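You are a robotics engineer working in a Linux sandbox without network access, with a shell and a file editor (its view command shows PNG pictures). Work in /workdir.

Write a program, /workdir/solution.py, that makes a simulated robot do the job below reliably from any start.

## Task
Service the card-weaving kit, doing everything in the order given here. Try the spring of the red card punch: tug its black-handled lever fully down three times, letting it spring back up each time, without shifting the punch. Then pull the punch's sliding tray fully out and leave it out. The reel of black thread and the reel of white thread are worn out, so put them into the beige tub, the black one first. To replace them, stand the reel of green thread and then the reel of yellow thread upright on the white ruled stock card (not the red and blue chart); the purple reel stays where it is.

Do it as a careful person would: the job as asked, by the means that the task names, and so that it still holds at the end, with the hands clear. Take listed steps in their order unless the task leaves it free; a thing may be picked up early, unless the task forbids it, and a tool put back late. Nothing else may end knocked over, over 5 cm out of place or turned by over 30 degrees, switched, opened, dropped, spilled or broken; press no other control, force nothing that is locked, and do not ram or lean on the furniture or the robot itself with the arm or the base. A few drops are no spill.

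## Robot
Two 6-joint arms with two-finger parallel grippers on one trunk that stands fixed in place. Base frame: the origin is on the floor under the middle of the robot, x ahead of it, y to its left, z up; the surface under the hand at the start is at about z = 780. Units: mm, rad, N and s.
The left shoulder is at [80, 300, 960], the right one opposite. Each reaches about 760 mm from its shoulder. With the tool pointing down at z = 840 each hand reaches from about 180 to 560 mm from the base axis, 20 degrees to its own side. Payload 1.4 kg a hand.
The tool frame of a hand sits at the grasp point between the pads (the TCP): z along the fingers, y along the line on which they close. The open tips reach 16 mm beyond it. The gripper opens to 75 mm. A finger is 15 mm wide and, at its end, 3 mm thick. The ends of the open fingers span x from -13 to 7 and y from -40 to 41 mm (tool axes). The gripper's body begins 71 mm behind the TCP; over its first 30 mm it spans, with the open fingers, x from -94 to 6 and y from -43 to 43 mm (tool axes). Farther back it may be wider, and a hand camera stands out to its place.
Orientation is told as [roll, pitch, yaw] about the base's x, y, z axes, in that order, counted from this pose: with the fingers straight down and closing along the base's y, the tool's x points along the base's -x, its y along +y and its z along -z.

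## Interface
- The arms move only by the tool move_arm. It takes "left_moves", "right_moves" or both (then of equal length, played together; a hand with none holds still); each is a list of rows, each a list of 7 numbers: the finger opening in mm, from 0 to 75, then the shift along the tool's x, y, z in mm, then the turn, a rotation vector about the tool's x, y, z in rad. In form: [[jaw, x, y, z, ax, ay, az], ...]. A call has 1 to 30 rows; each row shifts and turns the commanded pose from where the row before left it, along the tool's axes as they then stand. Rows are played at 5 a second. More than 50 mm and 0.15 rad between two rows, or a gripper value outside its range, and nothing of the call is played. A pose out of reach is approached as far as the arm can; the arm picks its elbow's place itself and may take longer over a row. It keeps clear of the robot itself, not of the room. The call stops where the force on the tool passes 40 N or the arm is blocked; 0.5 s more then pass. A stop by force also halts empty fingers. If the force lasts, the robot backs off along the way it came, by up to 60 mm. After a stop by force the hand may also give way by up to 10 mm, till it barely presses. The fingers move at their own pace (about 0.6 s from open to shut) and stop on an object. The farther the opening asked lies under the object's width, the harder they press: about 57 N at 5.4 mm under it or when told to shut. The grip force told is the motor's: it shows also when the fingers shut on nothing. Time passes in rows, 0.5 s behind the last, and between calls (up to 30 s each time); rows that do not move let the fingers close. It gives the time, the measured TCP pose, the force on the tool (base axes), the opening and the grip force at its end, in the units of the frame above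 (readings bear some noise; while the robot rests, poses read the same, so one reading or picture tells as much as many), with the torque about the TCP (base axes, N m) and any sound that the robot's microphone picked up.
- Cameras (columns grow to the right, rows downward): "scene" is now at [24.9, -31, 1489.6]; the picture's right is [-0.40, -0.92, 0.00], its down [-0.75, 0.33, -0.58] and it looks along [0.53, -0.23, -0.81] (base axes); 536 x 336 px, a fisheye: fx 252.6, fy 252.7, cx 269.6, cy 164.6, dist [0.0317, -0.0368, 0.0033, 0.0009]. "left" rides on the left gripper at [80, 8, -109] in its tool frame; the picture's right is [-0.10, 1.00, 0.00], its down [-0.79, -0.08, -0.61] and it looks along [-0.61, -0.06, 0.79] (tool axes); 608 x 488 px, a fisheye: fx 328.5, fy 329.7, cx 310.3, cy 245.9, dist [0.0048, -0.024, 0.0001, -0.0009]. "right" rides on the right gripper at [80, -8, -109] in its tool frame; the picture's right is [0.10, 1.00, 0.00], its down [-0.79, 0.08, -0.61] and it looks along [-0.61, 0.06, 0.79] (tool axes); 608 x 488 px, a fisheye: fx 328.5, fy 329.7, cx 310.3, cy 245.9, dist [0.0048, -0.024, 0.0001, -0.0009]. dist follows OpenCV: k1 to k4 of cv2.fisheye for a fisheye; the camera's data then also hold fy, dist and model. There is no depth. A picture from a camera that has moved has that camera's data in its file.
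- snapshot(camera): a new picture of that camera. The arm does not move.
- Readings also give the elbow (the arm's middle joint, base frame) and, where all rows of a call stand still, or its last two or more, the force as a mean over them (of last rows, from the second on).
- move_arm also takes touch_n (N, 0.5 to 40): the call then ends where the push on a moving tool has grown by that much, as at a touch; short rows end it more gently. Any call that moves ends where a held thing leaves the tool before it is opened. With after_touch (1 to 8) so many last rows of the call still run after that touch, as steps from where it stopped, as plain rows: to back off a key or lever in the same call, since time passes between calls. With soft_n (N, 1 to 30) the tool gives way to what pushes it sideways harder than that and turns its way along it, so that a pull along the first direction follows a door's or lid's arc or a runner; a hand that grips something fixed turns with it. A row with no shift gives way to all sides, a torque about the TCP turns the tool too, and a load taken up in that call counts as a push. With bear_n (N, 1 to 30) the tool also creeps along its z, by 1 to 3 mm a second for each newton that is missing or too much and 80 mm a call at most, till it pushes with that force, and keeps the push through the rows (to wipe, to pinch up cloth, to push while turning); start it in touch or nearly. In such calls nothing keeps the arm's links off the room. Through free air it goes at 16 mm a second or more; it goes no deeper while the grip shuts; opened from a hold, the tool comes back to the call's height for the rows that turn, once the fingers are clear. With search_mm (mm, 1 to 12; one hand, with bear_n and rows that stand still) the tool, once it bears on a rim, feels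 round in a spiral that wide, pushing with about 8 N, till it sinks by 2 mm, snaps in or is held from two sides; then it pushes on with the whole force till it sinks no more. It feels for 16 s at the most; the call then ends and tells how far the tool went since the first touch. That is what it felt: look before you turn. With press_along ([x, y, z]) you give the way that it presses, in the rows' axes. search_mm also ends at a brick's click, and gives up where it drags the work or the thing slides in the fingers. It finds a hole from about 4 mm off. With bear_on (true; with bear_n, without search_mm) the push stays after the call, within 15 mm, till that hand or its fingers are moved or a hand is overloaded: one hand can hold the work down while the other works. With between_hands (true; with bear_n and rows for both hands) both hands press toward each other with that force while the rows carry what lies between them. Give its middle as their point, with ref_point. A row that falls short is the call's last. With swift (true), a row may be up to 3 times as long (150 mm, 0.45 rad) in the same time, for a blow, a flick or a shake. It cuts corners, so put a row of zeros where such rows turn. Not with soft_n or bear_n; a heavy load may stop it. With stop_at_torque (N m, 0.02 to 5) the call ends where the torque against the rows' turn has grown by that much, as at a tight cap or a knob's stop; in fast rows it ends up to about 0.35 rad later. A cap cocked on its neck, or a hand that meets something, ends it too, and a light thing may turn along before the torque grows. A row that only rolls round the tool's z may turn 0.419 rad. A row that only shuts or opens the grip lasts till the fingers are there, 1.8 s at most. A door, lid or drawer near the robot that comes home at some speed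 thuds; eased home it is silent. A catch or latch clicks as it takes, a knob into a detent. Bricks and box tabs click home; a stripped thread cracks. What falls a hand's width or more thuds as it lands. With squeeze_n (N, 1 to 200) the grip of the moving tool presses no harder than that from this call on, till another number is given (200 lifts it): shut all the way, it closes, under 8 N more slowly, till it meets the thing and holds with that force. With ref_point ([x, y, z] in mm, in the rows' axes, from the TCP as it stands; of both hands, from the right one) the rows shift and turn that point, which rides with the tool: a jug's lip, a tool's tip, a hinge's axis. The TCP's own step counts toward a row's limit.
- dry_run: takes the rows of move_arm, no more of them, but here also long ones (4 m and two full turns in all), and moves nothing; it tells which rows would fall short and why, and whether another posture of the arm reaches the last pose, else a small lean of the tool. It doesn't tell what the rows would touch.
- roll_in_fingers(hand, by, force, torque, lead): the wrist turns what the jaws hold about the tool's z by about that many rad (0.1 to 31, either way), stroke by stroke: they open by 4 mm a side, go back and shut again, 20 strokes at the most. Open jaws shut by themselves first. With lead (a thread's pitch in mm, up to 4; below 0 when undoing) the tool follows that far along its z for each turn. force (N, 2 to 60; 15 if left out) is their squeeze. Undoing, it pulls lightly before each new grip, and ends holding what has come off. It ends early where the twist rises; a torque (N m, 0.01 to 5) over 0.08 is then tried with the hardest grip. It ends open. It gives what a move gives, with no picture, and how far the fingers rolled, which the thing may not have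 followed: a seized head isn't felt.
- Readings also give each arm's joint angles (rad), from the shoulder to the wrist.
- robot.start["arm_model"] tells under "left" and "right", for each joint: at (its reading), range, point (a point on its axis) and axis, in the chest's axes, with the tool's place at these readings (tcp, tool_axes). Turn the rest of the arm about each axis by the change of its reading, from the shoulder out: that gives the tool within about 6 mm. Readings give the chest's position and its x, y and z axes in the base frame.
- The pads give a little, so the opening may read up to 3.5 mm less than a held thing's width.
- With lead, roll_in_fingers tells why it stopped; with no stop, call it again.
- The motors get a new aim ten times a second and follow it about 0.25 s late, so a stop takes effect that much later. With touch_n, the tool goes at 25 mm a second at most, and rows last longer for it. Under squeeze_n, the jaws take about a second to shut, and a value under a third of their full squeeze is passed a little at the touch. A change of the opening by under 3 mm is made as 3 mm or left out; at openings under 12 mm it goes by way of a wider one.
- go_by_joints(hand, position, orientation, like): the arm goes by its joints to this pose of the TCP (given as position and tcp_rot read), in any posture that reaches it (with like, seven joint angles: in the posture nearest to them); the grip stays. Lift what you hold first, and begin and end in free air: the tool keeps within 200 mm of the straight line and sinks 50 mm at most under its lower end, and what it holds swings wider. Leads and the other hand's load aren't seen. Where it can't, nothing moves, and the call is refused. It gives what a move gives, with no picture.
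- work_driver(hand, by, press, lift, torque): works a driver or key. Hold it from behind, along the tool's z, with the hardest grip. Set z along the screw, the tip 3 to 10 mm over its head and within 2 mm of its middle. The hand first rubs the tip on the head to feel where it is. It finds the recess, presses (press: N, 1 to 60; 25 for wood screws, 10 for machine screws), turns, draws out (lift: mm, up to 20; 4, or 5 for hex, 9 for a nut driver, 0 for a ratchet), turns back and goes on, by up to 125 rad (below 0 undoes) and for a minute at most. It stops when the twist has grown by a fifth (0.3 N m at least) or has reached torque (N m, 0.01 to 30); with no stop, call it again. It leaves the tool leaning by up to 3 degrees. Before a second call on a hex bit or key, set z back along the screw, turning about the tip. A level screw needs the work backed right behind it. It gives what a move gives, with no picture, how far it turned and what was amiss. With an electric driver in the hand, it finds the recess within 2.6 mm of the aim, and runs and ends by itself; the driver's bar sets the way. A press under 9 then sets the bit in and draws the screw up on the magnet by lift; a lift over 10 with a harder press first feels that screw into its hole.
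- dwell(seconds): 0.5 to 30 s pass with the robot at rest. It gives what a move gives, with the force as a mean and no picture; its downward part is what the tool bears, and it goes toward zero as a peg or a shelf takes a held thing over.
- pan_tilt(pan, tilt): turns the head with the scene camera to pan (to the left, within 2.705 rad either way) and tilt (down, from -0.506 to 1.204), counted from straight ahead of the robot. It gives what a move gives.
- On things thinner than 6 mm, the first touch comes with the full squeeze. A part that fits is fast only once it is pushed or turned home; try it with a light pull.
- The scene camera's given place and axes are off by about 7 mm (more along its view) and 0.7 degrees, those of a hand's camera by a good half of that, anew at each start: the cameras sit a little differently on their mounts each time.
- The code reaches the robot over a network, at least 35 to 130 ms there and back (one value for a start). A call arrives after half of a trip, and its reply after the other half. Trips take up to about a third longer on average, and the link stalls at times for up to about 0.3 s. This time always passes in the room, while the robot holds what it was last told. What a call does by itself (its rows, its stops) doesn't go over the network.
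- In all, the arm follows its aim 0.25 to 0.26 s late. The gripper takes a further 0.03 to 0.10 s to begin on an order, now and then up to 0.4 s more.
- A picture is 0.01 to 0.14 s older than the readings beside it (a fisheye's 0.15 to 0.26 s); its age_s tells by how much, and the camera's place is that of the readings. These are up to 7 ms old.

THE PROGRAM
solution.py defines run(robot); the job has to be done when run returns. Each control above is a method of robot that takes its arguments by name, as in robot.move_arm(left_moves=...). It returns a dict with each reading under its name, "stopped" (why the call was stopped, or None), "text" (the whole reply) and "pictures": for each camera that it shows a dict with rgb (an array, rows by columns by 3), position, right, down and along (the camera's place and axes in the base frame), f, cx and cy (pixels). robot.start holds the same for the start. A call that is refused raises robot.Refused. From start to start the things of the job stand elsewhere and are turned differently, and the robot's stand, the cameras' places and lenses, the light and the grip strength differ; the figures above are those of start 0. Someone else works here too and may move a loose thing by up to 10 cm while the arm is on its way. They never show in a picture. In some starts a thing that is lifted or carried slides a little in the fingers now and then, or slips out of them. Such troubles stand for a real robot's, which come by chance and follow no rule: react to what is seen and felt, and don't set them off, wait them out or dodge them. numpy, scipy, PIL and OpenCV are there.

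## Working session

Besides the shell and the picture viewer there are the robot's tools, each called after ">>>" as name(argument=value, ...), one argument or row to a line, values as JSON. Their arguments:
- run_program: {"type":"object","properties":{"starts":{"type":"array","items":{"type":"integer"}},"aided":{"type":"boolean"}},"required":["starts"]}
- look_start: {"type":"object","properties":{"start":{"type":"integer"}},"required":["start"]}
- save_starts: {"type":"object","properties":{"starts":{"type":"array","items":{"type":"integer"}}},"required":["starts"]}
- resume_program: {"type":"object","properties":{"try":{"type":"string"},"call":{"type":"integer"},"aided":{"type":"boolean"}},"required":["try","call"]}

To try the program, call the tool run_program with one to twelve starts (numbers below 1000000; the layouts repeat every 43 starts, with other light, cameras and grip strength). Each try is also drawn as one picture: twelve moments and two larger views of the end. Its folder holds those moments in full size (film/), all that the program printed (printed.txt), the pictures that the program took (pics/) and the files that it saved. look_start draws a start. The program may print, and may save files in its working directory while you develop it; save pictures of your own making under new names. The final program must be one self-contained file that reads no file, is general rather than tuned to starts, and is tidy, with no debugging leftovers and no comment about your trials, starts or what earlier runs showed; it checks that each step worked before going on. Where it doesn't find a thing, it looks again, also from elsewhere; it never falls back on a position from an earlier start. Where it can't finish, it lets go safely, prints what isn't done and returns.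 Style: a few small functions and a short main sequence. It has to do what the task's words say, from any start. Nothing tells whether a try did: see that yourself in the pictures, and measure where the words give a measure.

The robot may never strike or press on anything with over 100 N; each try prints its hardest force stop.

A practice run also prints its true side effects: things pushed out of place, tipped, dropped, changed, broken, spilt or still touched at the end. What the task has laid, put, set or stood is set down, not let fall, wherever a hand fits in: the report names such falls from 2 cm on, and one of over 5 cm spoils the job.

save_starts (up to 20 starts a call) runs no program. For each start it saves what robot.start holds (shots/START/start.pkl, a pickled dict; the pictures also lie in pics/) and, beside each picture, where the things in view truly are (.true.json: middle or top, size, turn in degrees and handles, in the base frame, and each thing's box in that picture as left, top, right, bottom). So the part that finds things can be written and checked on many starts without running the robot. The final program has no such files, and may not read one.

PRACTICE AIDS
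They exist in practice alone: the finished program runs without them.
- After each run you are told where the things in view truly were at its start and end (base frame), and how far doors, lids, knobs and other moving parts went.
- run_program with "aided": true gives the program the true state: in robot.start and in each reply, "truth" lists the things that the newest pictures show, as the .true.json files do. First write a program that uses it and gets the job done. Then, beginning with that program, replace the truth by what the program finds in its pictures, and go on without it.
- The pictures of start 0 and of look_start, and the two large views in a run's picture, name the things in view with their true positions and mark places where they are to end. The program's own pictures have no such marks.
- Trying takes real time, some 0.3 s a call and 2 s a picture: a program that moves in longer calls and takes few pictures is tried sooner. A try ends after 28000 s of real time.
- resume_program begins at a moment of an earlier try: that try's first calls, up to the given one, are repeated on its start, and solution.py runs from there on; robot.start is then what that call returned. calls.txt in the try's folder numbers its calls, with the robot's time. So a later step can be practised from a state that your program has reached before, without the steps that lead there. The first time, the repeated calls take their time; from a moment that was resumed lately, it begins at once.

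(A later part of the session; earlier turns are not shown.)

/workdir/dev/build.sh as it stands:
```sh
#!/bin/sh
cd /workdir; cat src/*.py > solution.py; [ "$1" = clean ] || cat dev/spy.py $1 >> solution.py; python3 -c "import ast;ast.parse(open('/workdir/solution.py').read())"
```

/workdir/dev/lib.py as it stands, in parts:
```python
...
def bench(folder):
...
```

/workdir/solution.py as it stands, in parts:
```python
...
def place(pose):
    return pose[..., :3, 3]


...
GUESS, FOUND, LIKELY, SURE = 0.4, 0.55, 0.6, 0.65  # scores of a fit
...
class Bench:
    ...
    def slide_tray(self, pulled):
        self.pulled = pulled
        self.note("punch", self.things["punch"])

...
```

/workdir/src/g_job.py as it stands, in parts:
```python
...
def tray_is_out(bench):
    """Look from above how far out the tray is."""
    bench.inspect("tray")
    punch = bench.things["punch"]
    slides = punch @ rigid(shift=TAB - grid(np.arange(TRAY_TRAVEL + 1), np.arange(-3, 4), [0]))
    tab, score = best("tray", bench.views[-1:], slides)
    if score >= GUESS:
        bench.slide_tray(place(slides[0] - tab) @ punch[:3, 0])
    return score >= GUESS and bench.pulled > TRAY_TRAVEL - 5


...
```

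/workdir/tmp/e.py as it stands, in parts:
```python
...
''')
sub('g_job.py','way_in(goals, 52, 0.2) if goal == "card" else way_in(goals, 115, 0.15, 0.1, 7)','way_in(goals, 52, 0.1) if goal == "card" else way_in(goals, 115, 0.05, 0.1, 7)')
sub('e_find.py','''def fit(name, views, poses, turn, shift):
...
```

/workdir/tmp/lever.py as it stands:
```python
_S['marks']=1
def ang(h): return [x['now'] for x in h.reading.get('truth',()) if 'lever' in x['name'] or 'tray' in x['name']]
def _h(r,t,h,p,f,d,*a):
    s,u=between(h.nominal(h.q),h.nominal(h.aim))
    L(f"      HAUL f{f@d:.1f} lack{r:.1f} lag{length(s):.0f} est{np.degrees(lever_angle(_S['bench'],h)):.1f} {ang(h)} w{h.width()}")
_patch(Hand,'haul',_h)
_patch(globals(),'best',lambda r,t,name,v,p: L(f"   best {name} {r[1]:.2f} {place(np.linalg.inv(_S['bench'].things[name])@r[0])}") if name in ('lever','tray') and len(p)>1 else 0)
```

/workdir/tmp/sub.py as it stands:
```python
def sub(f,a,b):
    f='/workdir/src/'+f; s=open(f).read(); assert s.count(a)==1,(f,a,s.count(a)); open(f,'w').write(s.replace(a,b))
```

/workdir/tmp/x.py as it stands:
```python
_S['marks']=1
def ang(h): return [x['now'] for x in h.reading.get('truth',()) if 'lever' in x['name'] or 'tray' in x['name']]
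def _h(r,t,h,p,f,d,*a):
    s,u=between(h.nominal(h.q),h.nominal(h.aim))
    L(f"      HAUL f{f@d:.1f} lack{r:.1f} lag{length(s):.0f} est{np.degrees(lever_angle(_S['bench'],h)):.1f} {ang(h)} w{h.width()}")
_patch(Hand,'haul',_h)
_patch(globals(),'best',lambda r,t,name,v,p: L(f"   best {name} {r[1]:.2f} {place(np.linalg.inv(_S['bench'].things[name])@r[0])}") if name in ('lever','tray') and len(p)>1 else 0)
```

```bash
cd /workdir; cat src/d_hand.py src/e_find.py; cat dev/spy.py
```

```text
# ---------------------------------------------------------------- arms

JOINTS = [0, 1, 3, 4, 5, 6]
OPEN, TOUCH = 75.0, 6.5
FINGERTIPS = np.array([[4.3, -39.6, 16.0], [4.3, 39.6, 16.0]])
# Likely size of the errors of: joint readings, arm base (turn, shift), tool length, camera mount (turn, shift).
ERROR_SIZES = np.r_[rad([0.8, 0.4, 0.6, 3.5, 3.5, 3.5]), rad([0.3, 0.4, 0.1]), [25, 15, 8], [2, 2, 4],
                    rad([0.3] * 3), [4] * 3]
SAG, BACKLASH = np.r_[0, rad(0.55), np.zeros(19)], rad(0.14)
STIFFNESS = np.array([1e5, 1e5, 1e5, 1.3e4, 1.3e4, 1.3e4])  # of the joints, N mm per rad
FRICTION = np.array([3.5, 11, 6, 5.5, 5.5, 5]) / 1000  # by how much they trail their aim
LONGEST_LEAD = 0.158  # an aim much farther ahead of a joint counts as a blocked arm


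class Hand:
    """One arm: its kinematics, corrected by the errors found from its camera, and its moves."""

    def __init__(self, robot, side):
        start, model = robot.start, robot.start["arm_model"][side]
        chest = rigid(Rotation.from_matrix(np.transpose(start["chest axes"])).as_rotvec(), start["chest position"])
        self.robot, self.side, self.reading, self.slack = robot, side, start, np.zeros(6)
        self.at, self.limits = np.array(model["at"])[JOINTS], np.array(model["range"])[JOINTS]
        self.limits += [0.06, -0.06]
        self.limits[2, 0] = 0.56  # short of the stretched elbow
        self.points = carry(chest, np.array(model["point"])[JOINTS])
        self.axes = np.array(model["axis"])[JOINTS] @ chest[:3, :3].T
        self.tool_at = chest @ rigid(Rotation.from_matrix(np.transpose(model["tool_axes"])).as_rotvec(), model["tcp"])
        self.mount = np.linalg.inv(self.nominal(self.q)) @ camera_pose(start["pictures"][side])
        self.errors, self.aim = SAG, self.q
        self.jaw, self.tips = OPEN, None
        self.held = self.load = self.way_back = None  # of a reel: its name, its pose in the tool's frame, its old place

    def told(self, name):
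        return np.array(self.reading[f"{self.side}_{name}"])

    @property
    def q(self):
        return self.told("joint angles")[JOINTS] + self.slack

    def links(self, q):
        steps = rigid(self.axes * (q - self.at)[..., None], self.points) @ rigid(shift=-self.points)
        return list(itertools.accumulate(np.moveaxis(steps, -3, 0), np.matmul))

    def nominal(self, q):
        """The tool's pose as the robot reckons it."""
        return self.links(q)[-1] @ self.tool_at

    def base(self):
        return rigid(self.errors[6:9], self.points[0] + self.errors[9:12]) @ rigid(shift=-self.points[0])

    def tool(self, q=None):
        """The tool's true pose."""
        q = self.q if q is None else q
        return self.base() @ self.nominal(q + self.errors[:6]) @ rigid(shift=self.errors[12:15])

    def lens(self):
        """The camera's true pose in the tool's frame."""
        return self.mount @ rigid(self.errors[15:18], self.errors[18:21])

    def heading(self, point):
        return bearing(point - self.points[0])

    def solve(self, poses):
        """Joint readings that give true tool poses (n, 4, 4), and which of them are in reach."""
        goals = np.linalg.inv(self.base()) @ poses @ rigid(shift=-self.errors[12:15])
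        q = np.tile(self.at, (len(goals), 1))
        q[:, 0] = self.axes[0, 2] * self.heading(place(goals))
        q[:, 5] = 0
        for _ in range(16):
            links = np.stack(self.links(q + self.errors[:6]), 1)
            now = links[:, -1] @ self.tool_at
            shift, turn = between(now, goals)
            axes = np.einsum("njab,jb->nja", links[..., :3, :3], self.axes)
            arms = place(now)[:, None] - np.einsum("njab,jb->nja", links[..., :3, :3], self.points) - place(links)
            effect = np.concatenate([np.cross(axes, arms) @ now[:, :3, :3], 200 * axes @ now[:, :3, :3]], 2)
            miss = np.c_[shift, 200 * turn]
            for _ in range(2):  # the second time without the joints that are held by their limits
                step = np.linalg.solve(effect @ effect.swapaxes(1, 2) + 25 * np.eye(6), effect @ miss[..., None])[..., 0]
                effect *= (np.clip(q + step, *self.limits.T) != q)[..., None]
            q = np.clip(q + step / np.maximum(1, np.abs(step).max(1, keepdims=True) / 0.4), *self.limits.T)
        return q, length(miss) < 0.5

    def strain(self, q):
        """The cost of postures near the joints' limits, or near the stretched elbow, where the arm wavers."""
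        margin = np.minimum(q - self.limits[:, 0], self.limits[:, 1] - q).min(1)
        return 20 * np.maximum(0.2 - margin, 0) + (np.maximum(0.8 - q[:, 2], 0) / 0.06) ** 2

    def room(self, things, poses):
        """Clearance of the hand, with what it holds, at tool poses."""
        room = gaps(things, poses, hand_balls(self.jaw)).min(0)
        return room if self.load is None else np.minimum(room, gaps(things, poses @ self.load, REEL_BALLS).min(0))

    def play(self, path, **options):
        """Command a row for each set of joint angles."""
        poses = self.nominal(np.vstack([self.aim, path]))
        rows = np.c_[(np.full(len(path), self.jaw), *between(poses[:-1], poses[1:]))].tolist()
        for first in range(0, len(rows), 30):
            before = self.q
            self.reading = self.robot.move_arm(**{f"{self.side}_moves": rows[first:first + 30]}, **options)
            self.slack[0] = np.clip(self.slack[0] + before[0] - self.q[0], -BACKLASH, BACKLASH)
            if self.reading["stopped"]:
                self.aim = self.q
                raise Failed(f"the {self.side} arm stopped: {self.reading['stopped']}")
        self.aim = np.array(path[-1])

    def settle(self):
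        """Forget an aim that the arm is plainly not following; the robot resets it where it falls short."""
        if np.abs(self.aim - self.q).max() > 0.035:
            self.aim = self.q

    def glide(self, way, pace=40.0, rest=0):
        """Ease through joint waypoints at up to pace mm a row, then rest for some rows."""
        way = np.vstack([self.aim, way])
        fine = np.vstack([np.linspace(a, b, 10, endpoint=False) for a, b in zip(way, way[1:])] + [way[-1]])
        poses = self.nominal(fine)
        shift, turn = between(poses[:-1], poses[1:])
        done = np.r_[0, np.cumsum(np.maximum(length(shift), 320 * length(turn)) + 1e-6)]
        count = int(done[-1] / pace) + 3
        stops = np.cumsum(np.minimum(np.minimum(np.arange(count), np.arange(count)[::-1]) + 1, 3))
        stops = np.r_[stops / stops[-1], np.ones(rest)] * done[-1]
        self.play(np.transpose([np.interp(stops, done, joint) for joint in fine.T]))

    def steer(self, pose, within=np.inf):
        """Make a short move to a tool pose, then take up what friction leaves till the hand is within so many mm."""
        q = self.solve(pose[None])[0][0]
        for _ in range(7):
            self.settle()
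            self.glide([self.aim + q - self.q], pace=12, rest=2)
            shift, turn = between(self.tool(), self.tool(q))
            if length(shift) < within and length(turn) < within / 60 or self.borne() > TOUCH:
                break

    def follow(self, path, within):
        """Come down a path, most exactly at its end. Returns whether it got there without bearing on something."""
        for left, pose in zip(range(len(path), 0, -1), path):
            self.steer(pose, within * min(left, 3))
            if self.borne() > TOUCH:
                return False
        return True

    def haul(self, pose, force, direction, point=(0, 0, 0)):
        """Draw what is gripped to a pose, with a force that acts at a point of the tool's frame.

        Returns how many N it lacked in a direction.
        """
        q, point = self.solve(pose[None])[0][0], rigid(shift=point)
        levers = place((self.tool(q + 1e-4 * np.eye(6)) - self.tool(q)) @ point) / 1e-4
        lead = q - self.q + levers @ force / STIFFNESS + FRICTION * np.tanh((q - self.q) / 0.01)
        self.glide([self.q + lead / max(1, np.abs(lead).max() / LONGEST_LEAD)], 12)
        return place((pose - self.tool()) @ point) @ direction / ((levers @ direction) ** 2 / STIFFNESS).sum()

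    def borne(self):
        return self.told("wrist_force")[2]

    def grip(self, jaw, force=30):
        """Set the fingers; returns their opening."""
        self.jaw = min(float(jaw), OPEN)
        self.play([self.aim] * 5, squeeze_n=force)
        return self.width()

    def width(self):
        return float(self.told("gripper_width"))

    def check_load(self):
        if self.held and self.width() < 18:
            raise Failed(f"the {self.held} reel has left the fingers")

    def view(self):
        """A picture from the hand at rest."""
        self.reading = self.robot.dwell(seconds=0.5)
        view = View(self.robot.snapshot(camera=self.side)["pictures"][self.side])
        view.hand, view.q, view.pose = self, self.q, self.tool() @ self.lens()
        for part in hand_parts(self.width()):
            view.paint(view.free, carry(self.tool(), part), 0, 4)
        view.free[int(view.pixels(carry(self.tool(), np.array([[6.0, 0, -72]])))[0, 1]):] = 0
        return view


def calibrate(hand, views, ties):
    """Fit the arm's errors so that its views agree on the table's grain and show the fingertips where they are.

    The hand is turned by some degrees from how it is read, but its place at the start is read well.
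    """
    own = [v for v in views if v.hand is hand]
    ties = [tie for tie in ties if hand in (tie[0].hand, tie[1].hand)]

    def misfits(scaled):
        hand.errors = SAG + scaled * ERROR_SIZES
        for view, pose in zip(own, hand.tool(np.array([v.q for v in own])) @ hand.lens()):
            view.pose = pose
        parts = [np.zeros((0, 2))]
        for a, b, rays_a, rays_b in ties:
            here, there = on_table(a.pose, rays_a), on_table(b.pose, rays_b)
            spread = 0.008 * (length(here - place(a.pose)) + length(there - place(b.pose)))
            parts.append((here - there)[:, :2] / spread[:, None])
        tips = [] if hand.tips is None else 2 * (own[0].pixels(FINGERTIPS, hand.lens()) - hand.tips).ravel()
        return np.vstack(parts), np.r_[scaled, tips, place(hand.tool(hand.at) - hand.tool_at) / 3]

    scaled = (hand.errors - SAG) / ERROR_SIZES
    for outlier in (8, 4, 2, 1, 1, 1):
        apart, rest = misfits(scaled)
        weight = 1 / (1 + (length(apart)[:, None] / outlier) ** 2)
        slopes = [np.r_[(weight * (a - apart)).ravel(), r - rest] / 0.01
                  for a, r in map(misfits, scaled + 0.01 * np.eye(len(scaled)))]
        scaled = scaled - np.linalg.lstsq(np.transpose(slopes), np.r_[(weight * apart).ravel(), rest], rcond=None)[0]
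    misfits(scaled)


# ---------------------------------------------------------------- finding things

def outline(half_x, half_y, z, count=5):
    """Points along a rectangle's edges and their outward directions."""
    along = np.linspace(-0.9, 0.9, count)
    points = np.vstack([grid([-1, 1], along, [1]), grid(along, [-1, 1], [1])])
    return points * (half_x, half_y, z), np.trunc(points) * (1, 1, 0)


def rings(*sizes, count=12):
    """Points on circles (radius, z) and their outward directions."""
    return np.vstack([ring(*size, count) for size in sizes]), np.tile(ring(1, 0, count), (len(sizes), 1))


def reel_pattern(colour, flange="white"):
    ends = np.repeat([Z, -Z], 8, 0)
    face, out = rings((9, REEL_HALF), (9, -REEL_HALF), count=8)
    return [(flange, face, ends), ("brighter", face - 8.2 * out, ends, face - 1.5 * out),
            (colour, *rings((12.3, -12), (12.3, 0), (12.3, 12))),
            ("brighter", np.vstack([face + 6.5 * out, face - 7 * out]), np.vstack([ends, ends]),
             np.vstack([face + 3.5 * out, face - 4 * out]))]


def vessel_pattern(colour, rim, height, *walls):
    lip, out = rings((rim, height), count=48)
    wall, facing = rings(*walls)
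    return [(colour, wall - 3 * facing, 0.5 * Z - facing), ("not " + colour, (lip + 6 * out)[::2], -out[::2]),
            (colour, wall, facing + 0.3 * Z), ("rim", lip + 2 * out, Z, lip - 1.5 * out)]


def tub_pattern():
    wall, facing = rings((57, 68), (54, 45))
    smooth = ("smooth", np.vstack([wall - 3 * facing, wall]), np.vstack([0.5 * Z - facing, facing - 0.1 * Z]))
    return vessel_pattern("beige", 62, 95, (60, 85), (57, 62)) + [smooth]


def card_pattern():
    edge, out = outline(63.5, 38, 0)
    return [("white", grid([-45, 0, 45], [-22, 22], [0]), Z), ("not white", edge + 10 * out, Z),
            ("white", edge - 8 * out, Z), ("brighter", edge + 2 * out, Z, edge - 2 * out)]


def punch_pattern(tray_in):
    bed, out = outline(75, 55, 15)
    bed, top = bed - 75 * X, outline(71, 52, 60)[0] + 75 * X
    free = out[:, 0] < 1
    edges = [("not red", np.vstack([bed + 18 * out, top + 18 * out])[np.r_[free, out[:, 0] > -1]], Z),
             ("red", np.vstack([(bed - 3 * out)[free], top - 3 * out]), Z),
             ("not red", (bed + 2 * out)[free], -out[free] + 0.4 * Z),
             ("not red", (bed + 2 * out - 15 * Z)[free], out[free] + 0.4 * Z)]
    if not tray_in:
        return [*edges, ("red", (bed - 13 * Z)[free], out[free] + 0.4 * Z)]
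    return [("red", np.vstack([grid([-125, -50], [-35, 35], [15]), grid([25, 80], [-35, 35], [60])]), Z), *edges,
            ("black", TAB + grid([-3], [-12, 0, 12], [-8, 0, 8]), Z - X)]


# Terms: (what is expected, at which points, facing which way[, points to compare them with]).
PATTERNS = {
    "punch": punch_pattern(tray_in=True),
    "lever": [("dark", grid(np.linspace(-180, -130, 6), [-10, 0, 10], [-6, 0, 6]), -X),
              ("not dark", grid([-180, -165], [-10, 0, 10], [-17, -13, 13, 17]), -X)],
    "tray": [("dark", np.vstack([grid([-3], [-14, 0, 14], [-12, 0, 10]), grid([1], [-14, 0, 14], [13])]), Z - X),
             ("not dark", np.vstack([grid([-3], [-20, 20], [-9, 0, 9]), grid([-4], [-10, 0, 10], [-18]),
                                     grid([5], [-10, 0, 10], [16])]), Z - X)],
    "tub": tub_pattern(),
    "dish": vessel_pattern("grey", 47.5, 33, (46, 28), (43, 20)),
    "card": card_pattern(),
    **{name: reel_pattern("grey" if name == "white" else name) for name in REELS},
    # Milder patterns for things whose place is about known: the tray may be out, a reel in shade.
    "known punch": punch_pattern(tray_in=False),
    **{"known " + name: reel_pattern("pale" if name == "white" else name, "pale") for name in REELS},
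}


def contrast(kind, outer, inner):
    """How clearly pairs of tones (poses, pairs, 4) show a bright inner side, or a rim that runs along the pairs."""
    if kind == "brighter":
        return np.tanh(2 * np.maximum(inner - outer, 0)[..., 0])
    across, along = (length((inner - other) * (6, 15, 15, 0)) for other in (outer, np.roll(inner, 1, 1)))
    return np.tanh(np.maximum(across - 2 * along, 0))


def agreement(views, poses, kind, points, facing, others=None):
    """How well the views bear out one term of a pattern at each pose, from 0 to 1."""
    total, seen = np.full(len(poses), 0.02), np.full(len(poses), 0.08)
    facing, size = np.broadcast_to(facing, points.shape), length(points).max()
    for view in views:
        offset = place(view.pose) - place(poses)
        near = np.flatnonzero((length(offset) < 2 * view.range) & (size - offset @ view.pose[:3, 2] > 0.6 * length(offset)))
        for part in np.array_split(near, len(near) // 8000 + 1) if len(near) else ():
            eye, here = np.einsum("na,nab->nb", offset[part], poses[part, :3, :3]), carry(poses[part], points)
            if others is None:
                value = view.read(view.match(kind.split()[-1]), here)
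                value = 1 - value if kind.startswith("not") else value
            else:
                value = contrast(kind, view.read(view.tones, here), view.read(view.tones, carry(poses[part], others)))
            distance = length(eye[:, None] - points)
            weight = (eye @ facing.T - (points * facing).sum(1) > 0.25 * distance) & np.isfinite(value)
            if view.depth is not None:
                weight &= distance < view.read(view.depth, here)
            weight = weight / (0.5 + np.square(np.square(distance / view.range)))
            total[part] += (weight * np.nan_to_num(value)).mean(1)
            seen[part] += weight.mean(1)
    return total / seen


def rate(name, views, poses):
    """The poses that best fit a thing's pattern, best first, and their scores; poor ones drop out term by term."""
    terms = np.zeros((len(poses), 0))
    for term in PATTERNS[name]:
        terms = np.c_[terms, agreement(views, poses, *term)]
        scores = np.exp(np.log(terms + 0.1).mean(1)) - 0.1
        best = np.argsort(-scores)[:max(300, len(poses) // 6)]
        poses, terms, scores = poses[best], terms[best], scores[best]
    return poses, np.minimum(scores, terms.min(1) + 0.3)


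def best(name, views, poses):
    poses, scores = rate(name, views, poses)
    return poses[0], scores[0]


def fit(name, views, poses, turn, shift, loyalty=0.0):
    """The best pose near the given ones, and its score.

    turn and shift are the first steps about the base's axes; loyalty is the score that it costs to leave
    the first pose by a mm, which holds a fit still where the views tell little.
    """
    dice, points, first = np.random.default_rng(0), PATTERNS[name][0][1], poses[0]
    for size in 0.7 ** np.arange(8):
        poses, scores = rate(name, views, poses)
        drift = length(carry(poses - first, points)).mean(1) if loyalty else 0
        order = np.argsort(loyalty * drift - scores)[:int(40 * size) + 6]
        pose, score = poses[order[0]], scores[order[0]]
        seeds, steps = poses[order[np.arange(200) % len(order)]], size * dice.normal(size=(2, 200, 3))
        tries = rigid(steps[0] * turn, place(seeds) + steps[1] * shift) @ rigid(shift=-place(seeds)) @ seeds
        poses = np.vstack([poses[order], tries])
    mistaken = name in REELS and any(best(other, views, pose[None])[1] > score + 0.01 for other in REELS)
    return pose, 0.0 if mistaken else score


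# ---- development logging
import sys, time, pickle, traceback
np.set_printoptions(precision=1, suppress=True, linewidth=200)
_log = open('log.txt', 'w'); _S = dict(n=0, bench=None, pics=0, clock=0)
def L(*a): print(*a, file=_log, flush=True)
def _att(p, h):
    yaw = bearing(p[:3, 1]) - np.pi / 2; q = np.linalg.inv(about(Z, yaw)) @ p
    return f"{place(p)} y{np.degrees(wrap(yaw - h.heading(place(p)))):.0f} t{np.degrees(np.arctan2(-p[2,0], -p[2,2])):.0f} l{np.degrees(np.arcsin(p[2,1])):.0f}"
def _where():
    f = sys._getframe(2); names = []
    while f:
        n = f.f_code.co_name
        if n == 'run': break
        if n not in ('play', 'glide', 'call', 'retry', '<lambda>', 'wrapper'): names.append(n)
        f = f.f_back
    return '>'.join(names[::-1])
def _truth(r, h, q):
    out = ''
    for t in r.get('truth', ()):
        old = _S.setdefault('seen', {}).setdefault(t['name'], t['centre'])
        if t['name'] in ('waste tub', 'bead dish', 'card punch', 'pasteboard stock card') and length(np.subtract(old, t['centre'])) > 1.5:
            out += f" MOVED {t['name']} {np.subtract(t['centre'], old)}"; _S['seen'][t['name']] = t['centre']
    reels = [t for t in r.get('truth', ()) if t['name'] == 'thread spool']
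    if h.held and reels:
        est = h.tool(q) @ h.load; t = min(reels, key=lambda t: length(t['centre'] - place(est) + _S.get('gauge', 0)))
        if _S.get('heldname') != (h.held, id(h.load)): _S['heldname'] = (h.held, id(h.load)); _S['gauge'] = (place(est) - t['centre']) * (1, 1, 0)
        out += f" in hand {(t['centre'] + _S['gauge'] - place(est)) @ h.tool(q)[:3, :3]} tilt {t.get('tilt')}/{np.degrees(np.arccos(min(1, abs(est[2, 2])))):.0f} foot {t['foot_top_z'][0]:.0f}"
    return out
class _Spy:
    def __init__(s, robot): s._r = robot; s.start = robot.start; s.Refused = robot.Refused
    def __getattr__(s, name):
        def call(**k):
            r = getattr(s._r, name)(**k); _S['n'] += 1
            b = _S['bench']
            if name == 'snapshot':
                _S['pics'] += 1; L(f"#{_S['n']} picture {_S['pics']} {k['camera']} {_where()}")
                if 'truth' in r: _S.setdefault('truths', {})[_S['n']] = r['truth']
            elif name == 'move_arm' and b:
                side = 'left' if 'left_moves' in k else 'right'; h = _S['hands'][side]; _S['clock'] = r['clock']
                q = np.array(r[side + '_joint angles'])[JOINTS] + h.slack
                L(f"#{_S['n']} {r['clock']:.0f}s {_where()} {side[0]} n{len(k[side + '_moves'])} {_att(h.tool(q), h)} F{np.array(r[side + '_wrist_force'])} w{r[side + '_gripper_width']} g{r[side + '_grip_force']}"
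                  + (f" STOP {r['stopped']}" if r['stopped'] else '') + ''.join(' |' + l for l in r['text'].split('\n') if 'sound' in l.lower() or 'heard' in l.lower()) + _truth(r, h, q))
                if 'truth' in r: _S.setdefault('truths', {})[_S['n']] = r['truth']
            return r
        return call
def _patch(owner, name, after):
    old = getattr(owner, name) if isinstance(owner, type) else owner[name]
    def wrapper(*a, **k):
        t = time.process_time(); r = old(*a, **k); after(r, time.process_time() - t, *a, **k); return r
    setattr(owner, name, wrapper) if isinstance(owner, type) else owner.__setitem__(name, wrapper)
def _init(r, t, b, robot): _S['bench'] = b; _S['hands'] = {h.side: h for h in b.hands}
_patch(Bench, '__init__', _init)
def _fit(r, t, name, views, poses, *a):
    b = _S['bench']; old = b.things.get(name)
    L(f"   fit {name} v{len(views)} n{len(poses)} {place(r[0])} yaw{np.degrees(bearing(r[0][:3,0])):.0f} up{r[0][2,2]:.2f} s{r[1]:.2f}" + (f" moved {place(r[0]) - place(old)}" if old is not None else '') + f" {t:.1f}s")
_patch(globals(), 'fit', _fit)
for _n in ('plan_lever', 'plan_tray', 'plan_pick', 'plan_put'):
    _patch(globals(), _n, lambda r, t, *a, _n=_n, **k: L(f"   {_n} {[x for x in a if isinstance(x, str)]} {r[0].side} {_att(r[1][0], r[0])} .. {_att(r[1][3], r[0])} .. {_att(r[1][-1], r[0])} {t:.1f}s"))
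def _look(r, t, b, hand):
    r.log = dict(n=_S['n'], things=dict(b.things), tool=hand.tool(), load=hand.load, held=hand.held, pose=r.pose.copy())
    L(f"   view {len(b.views) - 1} ties {sum(x[0] is r for x in b.ties)} {t:.1f}s")
_patch(Bench, 'look', _look)
_patch(Bench, 'update', lambda r, t, b, name, *a, **k: L(f"   update {name} {r}") if name in ('lever', 'tray') else 0)
def _play(r, t, h, path, **k):
    _S.setdefault('plays', []).append(dict(n=_S['n'], side=h.side, aim=h.aim.copy(), q=h.q - h.slack, F=h.told('wrist_force'), T=h.told('torque'), where=_where()))
    L(f"      lag {1000 * (h.aim - h.q + h.slack)} T{h.told('torque') * 10}") if _S.get('verbose') and 'survey' not in _where() else 0
_patch(Hand, 'play', _play); _S['verbose'] = 0
def _dump(name):
    b = _S['bench']; index = {id(v): i for i, v in enumerate(b.views)}
    views = [{**{k: x for k, x in v.__dict__.items() if k not in ('hand', 'tones', 'matches')}, 'side': v.hand.side} for v in b.views]
    for v in views: v['rgb'] = cv2.imencode('.png', v['rgb'])[1]; v['free'] = cv2.imencode('.png', v['free'])[1]
    hands = {s: {k: x for k, x in h.__dict__.items() if k not in ('robot', 'reading')} for s, h in _S['hands'].items()}
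    rest = {k: x for k, x in b.__dict__.items() if k not in ('robot', 'views', 'ties', 'hands', 'working')}
    pickle.dump(dict(start=_S['start'], views=views, things=b.things, plays=_S.get('plays'), truths=_S.get('truths'), n=_S['n'], rest=rest, hands=hands,
                     sides=[h.side for h in b.hands], working=b.working and b.working.side,
                     ties=[(index[id(a)], index[id(c)], r, s) for a, c, r, s in b.ties]), open(name, 'wb'))
def _restore(robot, file):
    d = pickle.load(open(file, 'rb')); now = robot.start; robot.start = _S['start'] = d['start']; b = Bench(robot); H = _S['hands']
    for s, h in H.items(): h.__dict__.update(d['hands'][s]); h.reading = now
    b.__dict__.update(d['rest']); b.hands = [H[s] for s in d['sides']]; b.working = H.get(d['working']); _S['n'] = d['n']
    for x in d['views']:
        v = View.__new__(View); v.__dict__.update(x); v.hand = H[x['side']]
        v.rgb = cv2.imdecode(x['rgb'], 1); v.free = cv2.imdecode(x['free'], 0); v.find_tones(300); b.views.append(v)
    b.ties = [(b.views[a], b.views[c], r, s) for a, c, r, s in d['ties']]
    return b
def _mark(r, t, *a, **k):
    if _S.get('marks'): _dump(f"state{_S['n']}.pkl"); L(f"== state {_S['n']}")
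_patch(Bench, 'explore', _mark); _patch(globals(), 'retry', _mark)
_run = run
def run(robot):
    t = time.process_time(); _S['start'] = robot.start
    try:
        _run(_Spy(robot))
    except Exception:
        print(traceback.format_exc()[-400:]); L(traceback.format_exc())
    print(f"calls {_S['n']} pictures {_S['pics']} cpu {time.process_time() - t:.0f}")
    _dump('bench.pkl')
```

```bash
cd /workdir; cat tmp/sub.py; python3 - <<'P'
import sys; sys.path.insert(0,'tmp')
from sub import sub
sub('g_job.py','''    if score >= GUESS:
        bench.slide_tray(place(slides[0] - tab) @ punch[:3, 0])
''','''    if score >= GUESS:
        pulled = place(slides[0] - tab) @ punch[:3, 0]
        bench.slide_tray(pulled if pulled > 10 else 0)  # a shut tray's place is better known from the punch
''')
P
cp tmp/lever.py tmp/x.py; dev/build.sh tmp/x.py; grep -n "better known" solution.py
```

```text
def sub(f,a,b):
    f='/workdir/src/'+f; s=open(f).read(); assert s.count(a)==1,(f,a,s.count(a)); open(f,'w').write(s.replace(a,b))
1107:        bench.slide_tray(pulled if pulled > 10 else 0)  # a shut tray's place is better known from the punch
```

>>> run_program(
  starts=[20,19,4,18,22,24],
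  aided=true,
)

```text
start 20: the program ran to its end; ended at 99 s after 64 calls; force stops 0; side effects: none; picture: runs/042_start20/film.png
truly, at the start (base frame, mm): card punch lever middle [767.0, 110.0, 932.0], turned to -0.0 degrees (shut 0.0, open 36.0); card punch tray middle [759.0, 110.0, 801.0], slid to 0.0 (shut 0.0, open 120.0); thread spool middle [690.0, -104.0, 805.0], turned -90.0 degrees; waste tub middle [708.0, -412.0, 828.0], turned -95.0 degrees; thread spool middle [690.0, -136.0, 805.0], turned -90.0 degrees; thread spool middle [511.0, -3.0, 801.0], turned 26.0 degrees; pasteboard stock card middle [539.0, -92.0, 780.0], turned 36.0 degrees; thread spool middle [489.0, -292.0, 801.0], turned -91.0 degrees; thread spool middle [580.0, -420.0, 801.0], turned -90.0 degrees; ink pad middle [570.0, 500.0, 788.0], turned -90.0 degrees; sponge middle [700.0, 350.0, 796.0]; bead dish middle [690.0, -120.0, 796.0], turned -90.0 degrees; rubber stamp middle [730.0, 520.0, 819.0], turned -90.0 degrees; card punch middle [730.0, 110.0, 827.0], turned -90.0 degrees
truly, at the end (base frame, mm): card punch lever middle [767.0, 110.0, 932.0], turned to -0.0 degrees (shut 0.0, open 36.0); card punch tray middle [759.0, 110.0, 801.0], slid to 0.0 (shut 0.0, open 120.0); thread spool middle [690.0, -104.0, 805.0], turned -90.0 degrees; waste tub middle [708.0, -412.0, 828.0], turned -95.0 degrees; thread spool middle [690.0, -136.0, 805.0], turned -90.0 degrees; thread spool middle [511.0, -3.0, 801.0], turned 26.0 degrees; pasteboard stock card middle [539.0, -92.0, 780.0], turned 36.0 degrees; thread spool middle [489.0, -292.0, 801.0], turned -91.0 degrees; card punch middle [730.0, 110.0, 827.0], turned -90.0 degrees; card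 punch ram middle [829.0, 110.0, 839.0], slid to -0.0 (shut 0.0, open 10.0); bead dish middle [690.0, -120.0, 796.0], turned -90.0 degrees; sponge middle [700.0, 350.0, 796.0]; thread spool middle [580.0, -420.0, 801.0], turned -90.0 degrees; lace bobbin bag middle [879.0, -83.0, 789.0], turned -90.0 degrees; pliers middle [942.0, 303.0, 788.0], turned 10.0 degrees; green card blank middle [840.0, 425.0, 780.0], turned -95.0 degrees
truly, parts that move: card punch lever turns from 0 (shut) to 36 (open) degrees: -0 at the start, -0 to -0 on the way, -0 at the end; card punch tray slides from 0 (shut) to 120 (open) mm: 0 at the start, 0 to 0 on the way, 0 at the end; bead box lid turns from 0 (shut) to 170 (open) degrees: -0 at the start, -0 to -0 on the way, -0 at the end; card punch ram slides from 0 (shut) to 10 (open) mm: -0 at the start, -0 to -0 on the way, -0 at the end
ty=0.004)
                  ~~~^^^^^^^^^^^^^^^^^^^^^^^^^^^^^^^^^^^^^^^^^^^^^^^^^^^^^^^^^^^^^^^^^^^^^^^
  File "solution.py", line 1388, in wrapper
    t = time.process_time(); r = old(*a, **k); after(r, time.process_time() - t, *a, **k); return r
                                               ~~~~~^^^^^^^^^^^^^^^^^^^^^^^^^^^^^^^^^^^^^
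TypeError: _fit() got an unexpected keyword argument 'loyalty'

calls 64 pictures 19 cpu 18

start 19: the program ran to its end; ended at 105 s after 64 calls; force stops 0; side effects: none; picture: runs/042_start19/film.png
truly, at the start (base frame, mm): card punch lever middle [567.0, 260.0, 932.0], turned to -0.0 degrees (shut 0.0, open 36.0); card punch tray middle [559.0, 260.0, 801.0], slid to 0.0 (shut 0.0, open 120.0); thread spool middle [490.0, 46.0, 805.0], turned -90.0 degrees; waste tub middle [518.0, -270.0, 828.0], turned -146.0 degrees; thread spool middle [490.0, 14.0, 805.0], turned -90.0 degrees; thread spool middle [300.0, 142.0, 801.0], turned 57.0 degrees; pasteboard stock card middle [345.0, 58.0, 780.0], turned 166.0 degrees; thread spool middle [381.0, -97.0, 801.0], turned -25.0 degrees; thread spool middle [380.0, -270.0, 801.0], turned -90.0 degrees; card punch middle [530.0, 260.0, 827.0], turned -90.0 degrees; card punch ram middle [629.0, 260.0, 839.0], slid to -0.0 (shut 0.0, open 10.0); sponge middle [500.0, 500.0, 796.0]; bead box lid middle [671.0, -277.0, 805.0], turned to -0.0 degrees (shut 0.0, open 170.0); red bead box middle [671.0, -280.0, 792.0], turned -91.0 degrees; bead dish middle [490.0, 30.0, 796.0], turned -90.0 degrees; threading chart middle [633.0, -80.0, 780.0], its own corners [[577.0, 10.0, 780.0], [571.0, -165.0, 780.0], [689.0, -170.0, 780.0], [695.0, 6.0, 780.0]], 100% lying open
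truly, at the end (base frame, mm): card punch lever middle [567.0, 260.0, 932.0], turned to -0.0 degrees (shut 0.0, open 36.0); card punch tray middle [559.0, 260.0, 801.0], slid to 0.0 (shut 0.0, open 120.0); thread spool middle [490.0, 46.0, 805.0], turned -90.0 degrees; waste tub middle [518.0, -270.0, 828.0], turned -146.0 degrees; thread spool middle [490.0, 14.0, 805.0], turned -90.0 degrees; thread spool middle [300.0, 142.0, 801.0], turned 57.0 degrees; pasteboard stock card middle [345.0, 58.0, 780.0], turned 166.0 degrees; thread spool middle [381.0, -97.0, 801.0], turned -25.0 degrees; card punch middle [530.0, 260.0, 827.0], turned -90.0 degrees; card punch ram middle [629.0, 260.0, 839.0], slid to -0.0 (shut 0.0, open 10.0); thread spool middle [380.0, -270.0, 801.0], turned -90.0 degrees; bead dish middle [490.0, 30.0, 796.0], turned -90.0 degrees; sponge middle [500.0, 500.0, 796.0]; lace bobbin bag middle [679.0, 67.0, 789.0], turned -90.0 degrees; pliers middle [742.0, 453.0, 788.0], turned 10.0 degrees; drop spindle middle [770.0, 79.0, 796.0], turned -13.0 degrees
truly, parts that move: card punch lever turns from 0 (shut) to 36 (open) degrees: -0 at the start, -0 to -0 on the way, -0 at the end; card punch tray slides from 0 (shut) to 120 (open) mm: 0 at the start, 0 to 0 on the way, 0 at the end; card punch ram slides from 0 (shut) to 10 (open) mm: -0 at the start, -0 to -0 on the way, -0 at the end; bead box lid turns from 0 (shut) to 170 (open) degrees: -0 at the start, -0 to -0 on the way, -0 at the end
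ty=0.004)
                  ~~~^^^^^^^^^^^^^^^^^^^^^^^^^^^^^^^^^^^^^^^^^^^^^^^^^^^^^^^^^^^^^^^^^^^^^^^
  File "solution.py", line 1388, in wrapper
    t = time.process_time(); r = old(*a, **k); after(r, time.process_time() - t, *a, **k); return r
                                               ~~~~~^^^^^^^^^^^^^^^^^^^^^^^^^^^^^^^^^^^^^
TypeError: _fit() got an unexpected keyword argument 'loyalty'

calls 64 pictures 19 cpu 19

start 4: the program ran to its end; ended at 106 s after 65 calls; force stops 0; side effects: none; picture: runs/042_start4/film.png
truly, at the start (base frame, mm): card punch lever middle [585.0, -500.0, 932.0], turned to -0.0 degrees (shut 0.0, open 36.0); card punch tray middle [579.0, -494.0, 801.0], slid to 0.0 (shut 0.0, open 120.0); thread spool middle [379.0, -597.0, 805.0], turned -135.0 degrees; waste tub middle [204.0, -813.0, 828.0], turned -147.0 degrees; thread spool middle [356.0, -619.0, 805.0], turned -135.0 degrees; thread spool middle [330.0, -453.0, 801.0], turned -13.0 degrees; pasteboard stock card middle [269.0, -540.0, 780.0], turned 63.0 degrees; thread spool middle [109.0, -642.0, 801.0], turned 150.0 degrees; thread spool middle [78.0, -742.0, 801.0], turned -135.0 degrees; bead dish middle [368.0, -608.0, 796.0], turned -135.0 degrees; threading chart middle [391.0, -787.0, 780.0], its own corners [[415.0, -683.0, 780.0], [287.0, -803.0, 780.0], [367.0, -890.0, 780.0], [496.0, -770.0, 780.0]], 100% lying open; bead box lid middle [278.0, -953.0, 805.0], turned to -0.0 degrees (shut 0.0, open 170.0); red bead box middle [276.0, -955.0, 792.0], turned -136.0 degrees; lace bobbin bag middle [528.0, -716.0, 789.0], turned -135.0 degrees; weaving card middle [438.0, -904.0, 789.0], turned -128.0 degrees; weaving card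 middle [439.0, -903.0, 788.0], turned -128.0 degrees
truly, at the end (base frame, mm): card punch lever middle [585.0, -500.0, 932.0], turned to -0.0 degrees (shut 0.0, open 36.0); card punch tray middle [579.0, -494.0, 801.0], slid to 0.0 (shut 0.0, open 120.0); thread spool middle [379.0, -597.0, 805.0], turned -135.0 degrees; waste tub middle [204.0, -813.0, 828.0], turned -147.0 degrees; thread spool middle [356.0, -619.0, 805.0], turned -135.0 degrees; thread spool middle [330.0, -453.0, 801.0], turned -13.0 degrees; pasteboard stock card middle [269.0, -540.0, 780.0], turned 63.0 degrees; thread spool middle [109.0, -642.0, 801.0], turned 150.0 degrees; card punch middle [559.0, -474.0, 827.0], turned -135.0 degrees; card punch ram middle [629.0, -544.0, 839.0], slid to -0.0 (shut 0.0, open 10.0); blue card blank middle [594.0, -509.0, 800.0], turned -135.0 degrees; bead dish middle [368.0, -608.0, 796.0], turned -135.0 degrees; sponge middle [707.0, -283.0, 796.0]; lace bobbin bag middle [528.0, -716.0, 789.0], turned -135.0 degrees; pliers middle [845.0, -488.0, 788.0], turned -35.0 degrees; green card blank middle [859.0, -329.0, 780.0], turned -140.0 degrees
truly, parts that move: card punch lever turns from 0 (shut) to 36 (open) degrees: -0 at the start, -0 to -0 on the way, -0 at the end; card punch tray slides from 0 (shut) to 120 (open) mm: 0 at the start, 0 to 0 on the way, 0 at the end; bead box lid turns from 0 (shut) to 170 (open) degrees: -0 at the start, -0 to -0 on the way, -0 at the end; card punch ram slides from 0 (shut) to 10 (open) mm: -0 at the start, -0 to -0 on the way, -0 at the end
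ty=0.004)
                  ~~~^^^^^^^^^^^^^^^^^^^^^^^^^^^^^^^^^^^^^^^^^^^^^^^^^^^^^^^^^^^^^^^^^^^^^^^
  File "solution.py", line 1388, in wrapper
    t = time.process_time(); r = old(*a, **k); after(r, time.process_time() - t, *a, **k); return r
                                               ~~~~~^^^^^^^^^^^^^^^^^^^^^^^^^^^^^^^^^^^^^
TypeError: _fit() got an unexpected keyword argument 'loyalty'

calls 65 pictures 19 cpu 17

start 18: the program ran to its end; ended at 105 s after 64 calls; force stops 0; side effects: none; picture: runs/042_start18/film.png
truly, at the start (base frame, mm): card punch lever middle [717.0, 110.0, 932.0], turned to -0.0 degrees (shut 0.0, open 36.0); card punch tray middle [709.0, 110.0, 801.0], slid to 0.0 (shut 0.0, open 120.0); thread spool middle [640.0, -104.0, 805.0], turned -90.0 degrees; waste tub middle [676.0, -248.0, 828.0], turned -94.0 degrees; thread spool middle [640.0, -136.0, 805.0], turned -90.0 degrees; thread spool middle [439.0, 10.0, 801.0], turned 135.0 degrees; pasteboard stock card middle [470.0, -133.0, 780.0], turned -68.0 degrees; thread spool middle [541.0, -230.0, 801.0], turned -11.0 degrees; thread spool middle [530.0, -420.0, 801.0], turned -90.0 degrees; ink pad middle [520.0, 500.0, 788.0], turned -90.0 degrees; sponge middle [650.0, 350.0, 796.0]; bead dish middle [640.0, -120.0, 796.0], turned -90.0 degrees; rubber stamp middle [680.0, 520.0, 819.0], turned -90.0 degrees; card punch middle [680.0, 110.0, 827.0], turned -90.0 degrees; threading chart middle [783.0, -230.0, 780.0], its own corners [[727.0, -140.0, 780.0], [721.0, -316.0, 780.0], [839.0, -320.0, 780.0], [845.0, -144.0, 780.0]], 100% lying open; green card blank middle [790.0, 425.0, 780.0], turned -95.0 degrees
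truly, at the end (base frame, mm): card punch lever middle [717.0, 110.0, 932.0], turned to -0.0 degrees (shut 0.0, open 36.0); card punch tray middle [709.0, 110.0, 801.0], slid to 0.0 (shut 0.0, open 120.0); thread spool middle [640.0, -104.0, 805.0], turned -90.0 degrees; waste tub middle [676.0, -248.0, 828.0], turned -94.0 degrees; thread spool middle [640.0, -136.0, 805.0], turned -90.0 degrees; thread spool middle [439.0, 10.0, 801.0], turned 135.0 degrees; pasteboard stock card middle [470.0, -133.0, 780.0], turned -68.0 degrees; thread spool middle [541.0, -230.0, 801.0], turned -11.0 degrees; card punch middle [680.0, 110.0, 827.0], turned -90.0 degrees; card punch ram middle [779.0, 110.0, 839.0], slid to -0.0 (shut 0.0, open 10.0); thread spool middle [530.0, -420.0, 801.0], turned -90.0 degrees; bead dish middle [640.0, -120.0, 796.0], turned -90.0 degrees; sponge middle [650.0, 350.0, 796.0]; lace bobbin bag middle [829.0, -83.0, 789.0], turned -90.0 degrees; pliers middle [892.0, 303.0, 788.0], turned 10.0 degrees; green card blank middle [790.0, 425.0, 780.0], turned -95.0 degrees
truly, parts that move: card punch lever turns from 0 (shut) to 36 (open) degrees: -0 at the start, -0 to -0 on the way, -0 at the end; card punch tray slides from 0 (shut) to 120 (open) mm: 0 at the start, 0 to 0 on the way, 0 at the end; card punch ram slides from 0 (shut) to 10 (open) mm: -0 at the start, -0 to -0 on the way, -0 at the end; bead box lid turns from 0 (shut) to 170 (open) degrees: -0 at the start, -0 to -0 on the way, -0 at the end
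ty=0.004)
                  ~~~^^^^^^^^^^^^^^^^^^^^^^^^^^^^^^^^^^^^^^^^^^^^^^^^^^^^^^^^^^^^^^^^^^^^^^^
  File "solution.py", line 1388, in wrapper
    t = time.process_time(); r = old(*a, **k); after(r, time.process_time() - t, *a, **k); return r
                                               ~~~~~^^^^^^^^^^^^^^^^^^^^^^^^^^^^^^^^^^^^^
TypeError: _fit() got an unexpected keyword argument 'loyalty'

calls 64 pictures 19 cpu 19

start 22: the program ran to its end; ended at 102 s after 64 calls; force stops 0; side effects: none; picture: runs/042_start22/film.png
truly, at the start (base frame, mm): card punch lever middle [717.0, 160.0, 932.0], turned to -0.0 degrees (shut 0.0, open 36.0); card punch tray middle [709.0, 160.0, 801.0], slid to 0.0 (shut 0.0, open 120.0); thread spool middle [640.0, -54.0, 805.0], turned -90.0 degrees; waste tub middle [682.0, -217.0, 828.0], turned -167.0 degrees; thread spool middle [640.0, -86.0, 805.0], turned -90.0 degrees; thread spool middle [467.0, 177.0, 801.0], turned 117.0 degrees; pasteboard stock card middle [488.0, -29.0, 780.0], turned -78.0 degrees; thread spool middle [481.0, -268.0, 801.0], turned -30.0 degrees; thread spool middle [530.0, -370.0, 801.0], turned -90.0 degrees; sponge middle [650.0, 400.0, 796.0]; ink pad middle [520.0, 550.0, 788.0], turned -90.0 degrees; bead dish middle [640.0, -70.0, 796.0], turned -90.0 degrees; card punch middle [680.0, 160.0, 827.0], turned -90.0 degrees; rubber stamp middle [680.0, 570.0, 819.0], turned -90.0 degrees; card punch ram middle [779.0, 160.0, 839.0], slid to -0.0 (shut 0.0, open 10.0); threading chart middle [783.0, -180.0, 780.0], its own corners [[727.0, -90.0, 780.0], [721.0, -265.0, 780.0], [839.0, -270.0, 780.0], [845.0, -94.0, 780.0]], 100% lying open
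truly, at the end (base frame, mm): card punch lever middle [717.0, 160.0, 932.0], turned to -0.0 degrees (shut 0.0, open 36.0); card punch tray middle [709.0, 160.0, 801.0], slid to 0.0 (shut 0.0, open 120.0); thread spool middle [640.0, -54.0, 805.0], turned -90.0 degrees; waste tub middle [682.0, -217.0, 828.0], turned -167.0 degrees; thread spool middle [640.0, -86.0, 805.0], turned -90.0 degrees; thread spool middle [467.0, 177.0, 801.0], turned 117.0 degrees; pasteboard stock card middle [488.0, -29.0, 780.0], turned -78.0 degrees; thread spool middle [481.0, -268.0, 801.0], turned -30.0 degrees; card punch middle [680.0, 160.0, 827.0], turned -90.0 degrees; card punch ram middle [779.0, 160.0, 839.0], slid to -0.0 (shut 0.0, open 10.0); thread spool middle [530.0, -370.0, 801.0], turned -90.0 degrees; bead dish middle [640.0, -70.0, 796.0], turned -90.0 degrees; sponge middle [650.0, 400.0, 796.0]; lace bobbin bag middle [829.0, -33.0, 789.0], turned -90.0 degrees; pliers middle [892.0, 353.0, 788.0], turned 10.0 degrees; green card blank middle [790.0, 475.0, 780.0], turned -95.0 degrees
truly, parts that move: card punch lever turns from 0 (shut) to 36 (open) degrees: -0 at the start, -0 to -0 on the way, -0 at the end; card punch tray slides from 0 (shut) to 120 (open) mm: 0 at the start, 0 to 0 on the way, 0 at the end; card punch ram slides from 0 (shut) to 10 (open) mm: -0 at the start, -0 to -0 on the way, -0 at the end; bead box lid turns from 0 (shut) to 170 (open) degrees: -0 at the start, -0 to -0 on the way, -0 at the end
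ty=0.004)
                  ~~~^^^^^^^^^^^^^^^^^^^^^^^^^^^^^^^^^^^^^^^^^^^^^^^^^^^^^^^^^^^^^^^^^^^^^^^
  File "solution.py", line 1388, in wrapper
    t = time.process_time(); r = old(*a, **k); after(r, time.process_time() - t, *a, **k); return r
                                               ~~~~~^^^^^^^^^^^^^^^^^^^^^^^^^^^^^^^^^^^^^
TypeError: _fit() got an unexpected keyword argument 'loyalty'

calls 64 pictures 19 cpu 19

start 24: the program ran to its end; ended at 104 s after 64 calls; force stops 0; side effects: none; picture: runs/042_start24/film.png
truly, at the start (base frame, mm): card punch lever middle [767.0, 60.0, 932.0], turned to -0.0 degrees (shut 0.0, open 36.0); card punch tray middle [759.0, 60.0, 801.0], slid to 0.0 (shut 0.0, open 120.0); thread spool middle [690.0, -154.0, 805.0], turned -90.0 degrees; waste tub middle [700.0, -418.0, 828.0], turned -2.0 degrees; thread spool middle [690.0, -186.0, 805.0], turned -90.0 degrees; thread spool middle [501.0, 82.0, 801.0], turned 134.0 degrees; pasteboard stock card middle [543.0, -139.0, 780.0], turned 140.0 degrees; thread spool middle [516.0, -355.0, 801.0], turned -166.0 degrees; ink pad middle [570.0, 450.0, 788.0], turned -90.0 degrees; thread spool middle [580.0, -470.0, 801.0], turned -90.0 degrees; sponge middle [700.0, 300.0, 796.0]; bead dish middle [690.0, -170.0, 796.0], turned -90.0 degrees; rubber stamp middle [730.0, 470.0, 819.0], turned -90.0 degrees; threading chart middle [833.0, -280.0, 780.0], its own corners [[777.0, -190.0, 780.0], [771.0, -365.0, 780.0], [889.0, -370.0, 780.0], [895.0, -194.0, 780.0]], 100% lying open
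truly, at the end (base frame, mm): card punch lever middle [767.0, 60.0, 932.0], turned to -0.0 degrees (shut 0.0, open 36.0); card punch tray middle [759.0, 60.0, 801.0], slid to 0.0 (shut 0.0, open 120.0); thread spool middle [690.0, -154.0, 805.0], turned -90.0 degrees; waste tub middle [700.0, -418.0, 828.0], turned -2.0 degrees; thread spool middle [690.0, -186.0, 805.0], turned -90.0 degrees; thread spool middle [501.0, 82.0, 801.0], turned 134.0 degrees; pasteboard stock card middle [543.0, -139.0, 780.0], turned 140.0 degrees; thread spool middle [516.0, -355.0, 801.0], turned -166.0 degrees; card punch middle [730.0, 60.0, 827.0], turned -90.0 degrees; card punch ram middle [829.0, 60.0, 839.0], slid to -0.0 (shut 0.0, open 10.0); sponge middle [700.0, 300.0, 796.0]; bead dish middle [690.0, -170.0, 796.0], turned -90.0 degrees; thread spool middle [580.0, -470.0, 801.0], turned -90.0 degrees; lace bobbin bag middle [879.0, -133.0, 789.0], turned -90.0 degrees; pliers middle [942.0, 253.0, 788.0], turned 10.0 degrees; green card blank middle [840.0, 375.0, 780.0], turned -95.0 degrees
truly, parts that move: card punch lever turns from 0 (shut) to 36 (open) degrees: -0 at the start, -0 to -0 on the way, -0 at the end; card punch tray slides from 0 (shut) to 120 (open) mm: 0 at the start, 0 to 0 on the way, 0 at the end; bead box lid turns from 0 (shut) to 170 (open) degrees: -0 at the start, -0 to -0 on the way, -0 at the end; card punch ram slides from 0 (shut) to 10 (open) mm: -0 at the start, -0 to -0 on the way, -0 at the end
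ty=0.004)
                  ~~~^^^^^^^^^^^^^^^^^^^^^^^^^^^^^^^^^^^^^^^^^^^^^^^^^^^^^^^^^^^^^^^^^^^^^^^
  File "solution.py", line 1388, in wrapper
    t = time.process_time(); r = old(*a, **k); after(r, time.process_time() - t, *a, **k); return r
                                               ~~~~~^^^^^^^^^^^^^^^^^^^^^^^^^^^^^^^^^^^^^
TypeError: _fit() got an unexpected keyword argument 'loyalty'

calls 64 pictures 19 cpu 19
```

```bash
cd /workdir; sed -i 's/^def _fit(r, t, name, views, poses, \*a):/def _fit(r, t, name, views, poses, *a, **k):/' dev/spy.py; sed -i 's/b = _S\[.bench.\]; old = b.things.get(name)$/b = _S["bench"]; old = b.things.get(name.split()[-1])/' dev/spy.py; dev/build.sh tmp/x.py; du -sh runs; df -h . | tail -1
```

```text
8.8G	runs
/dev/vda        252G   11G   71G  13% /
```

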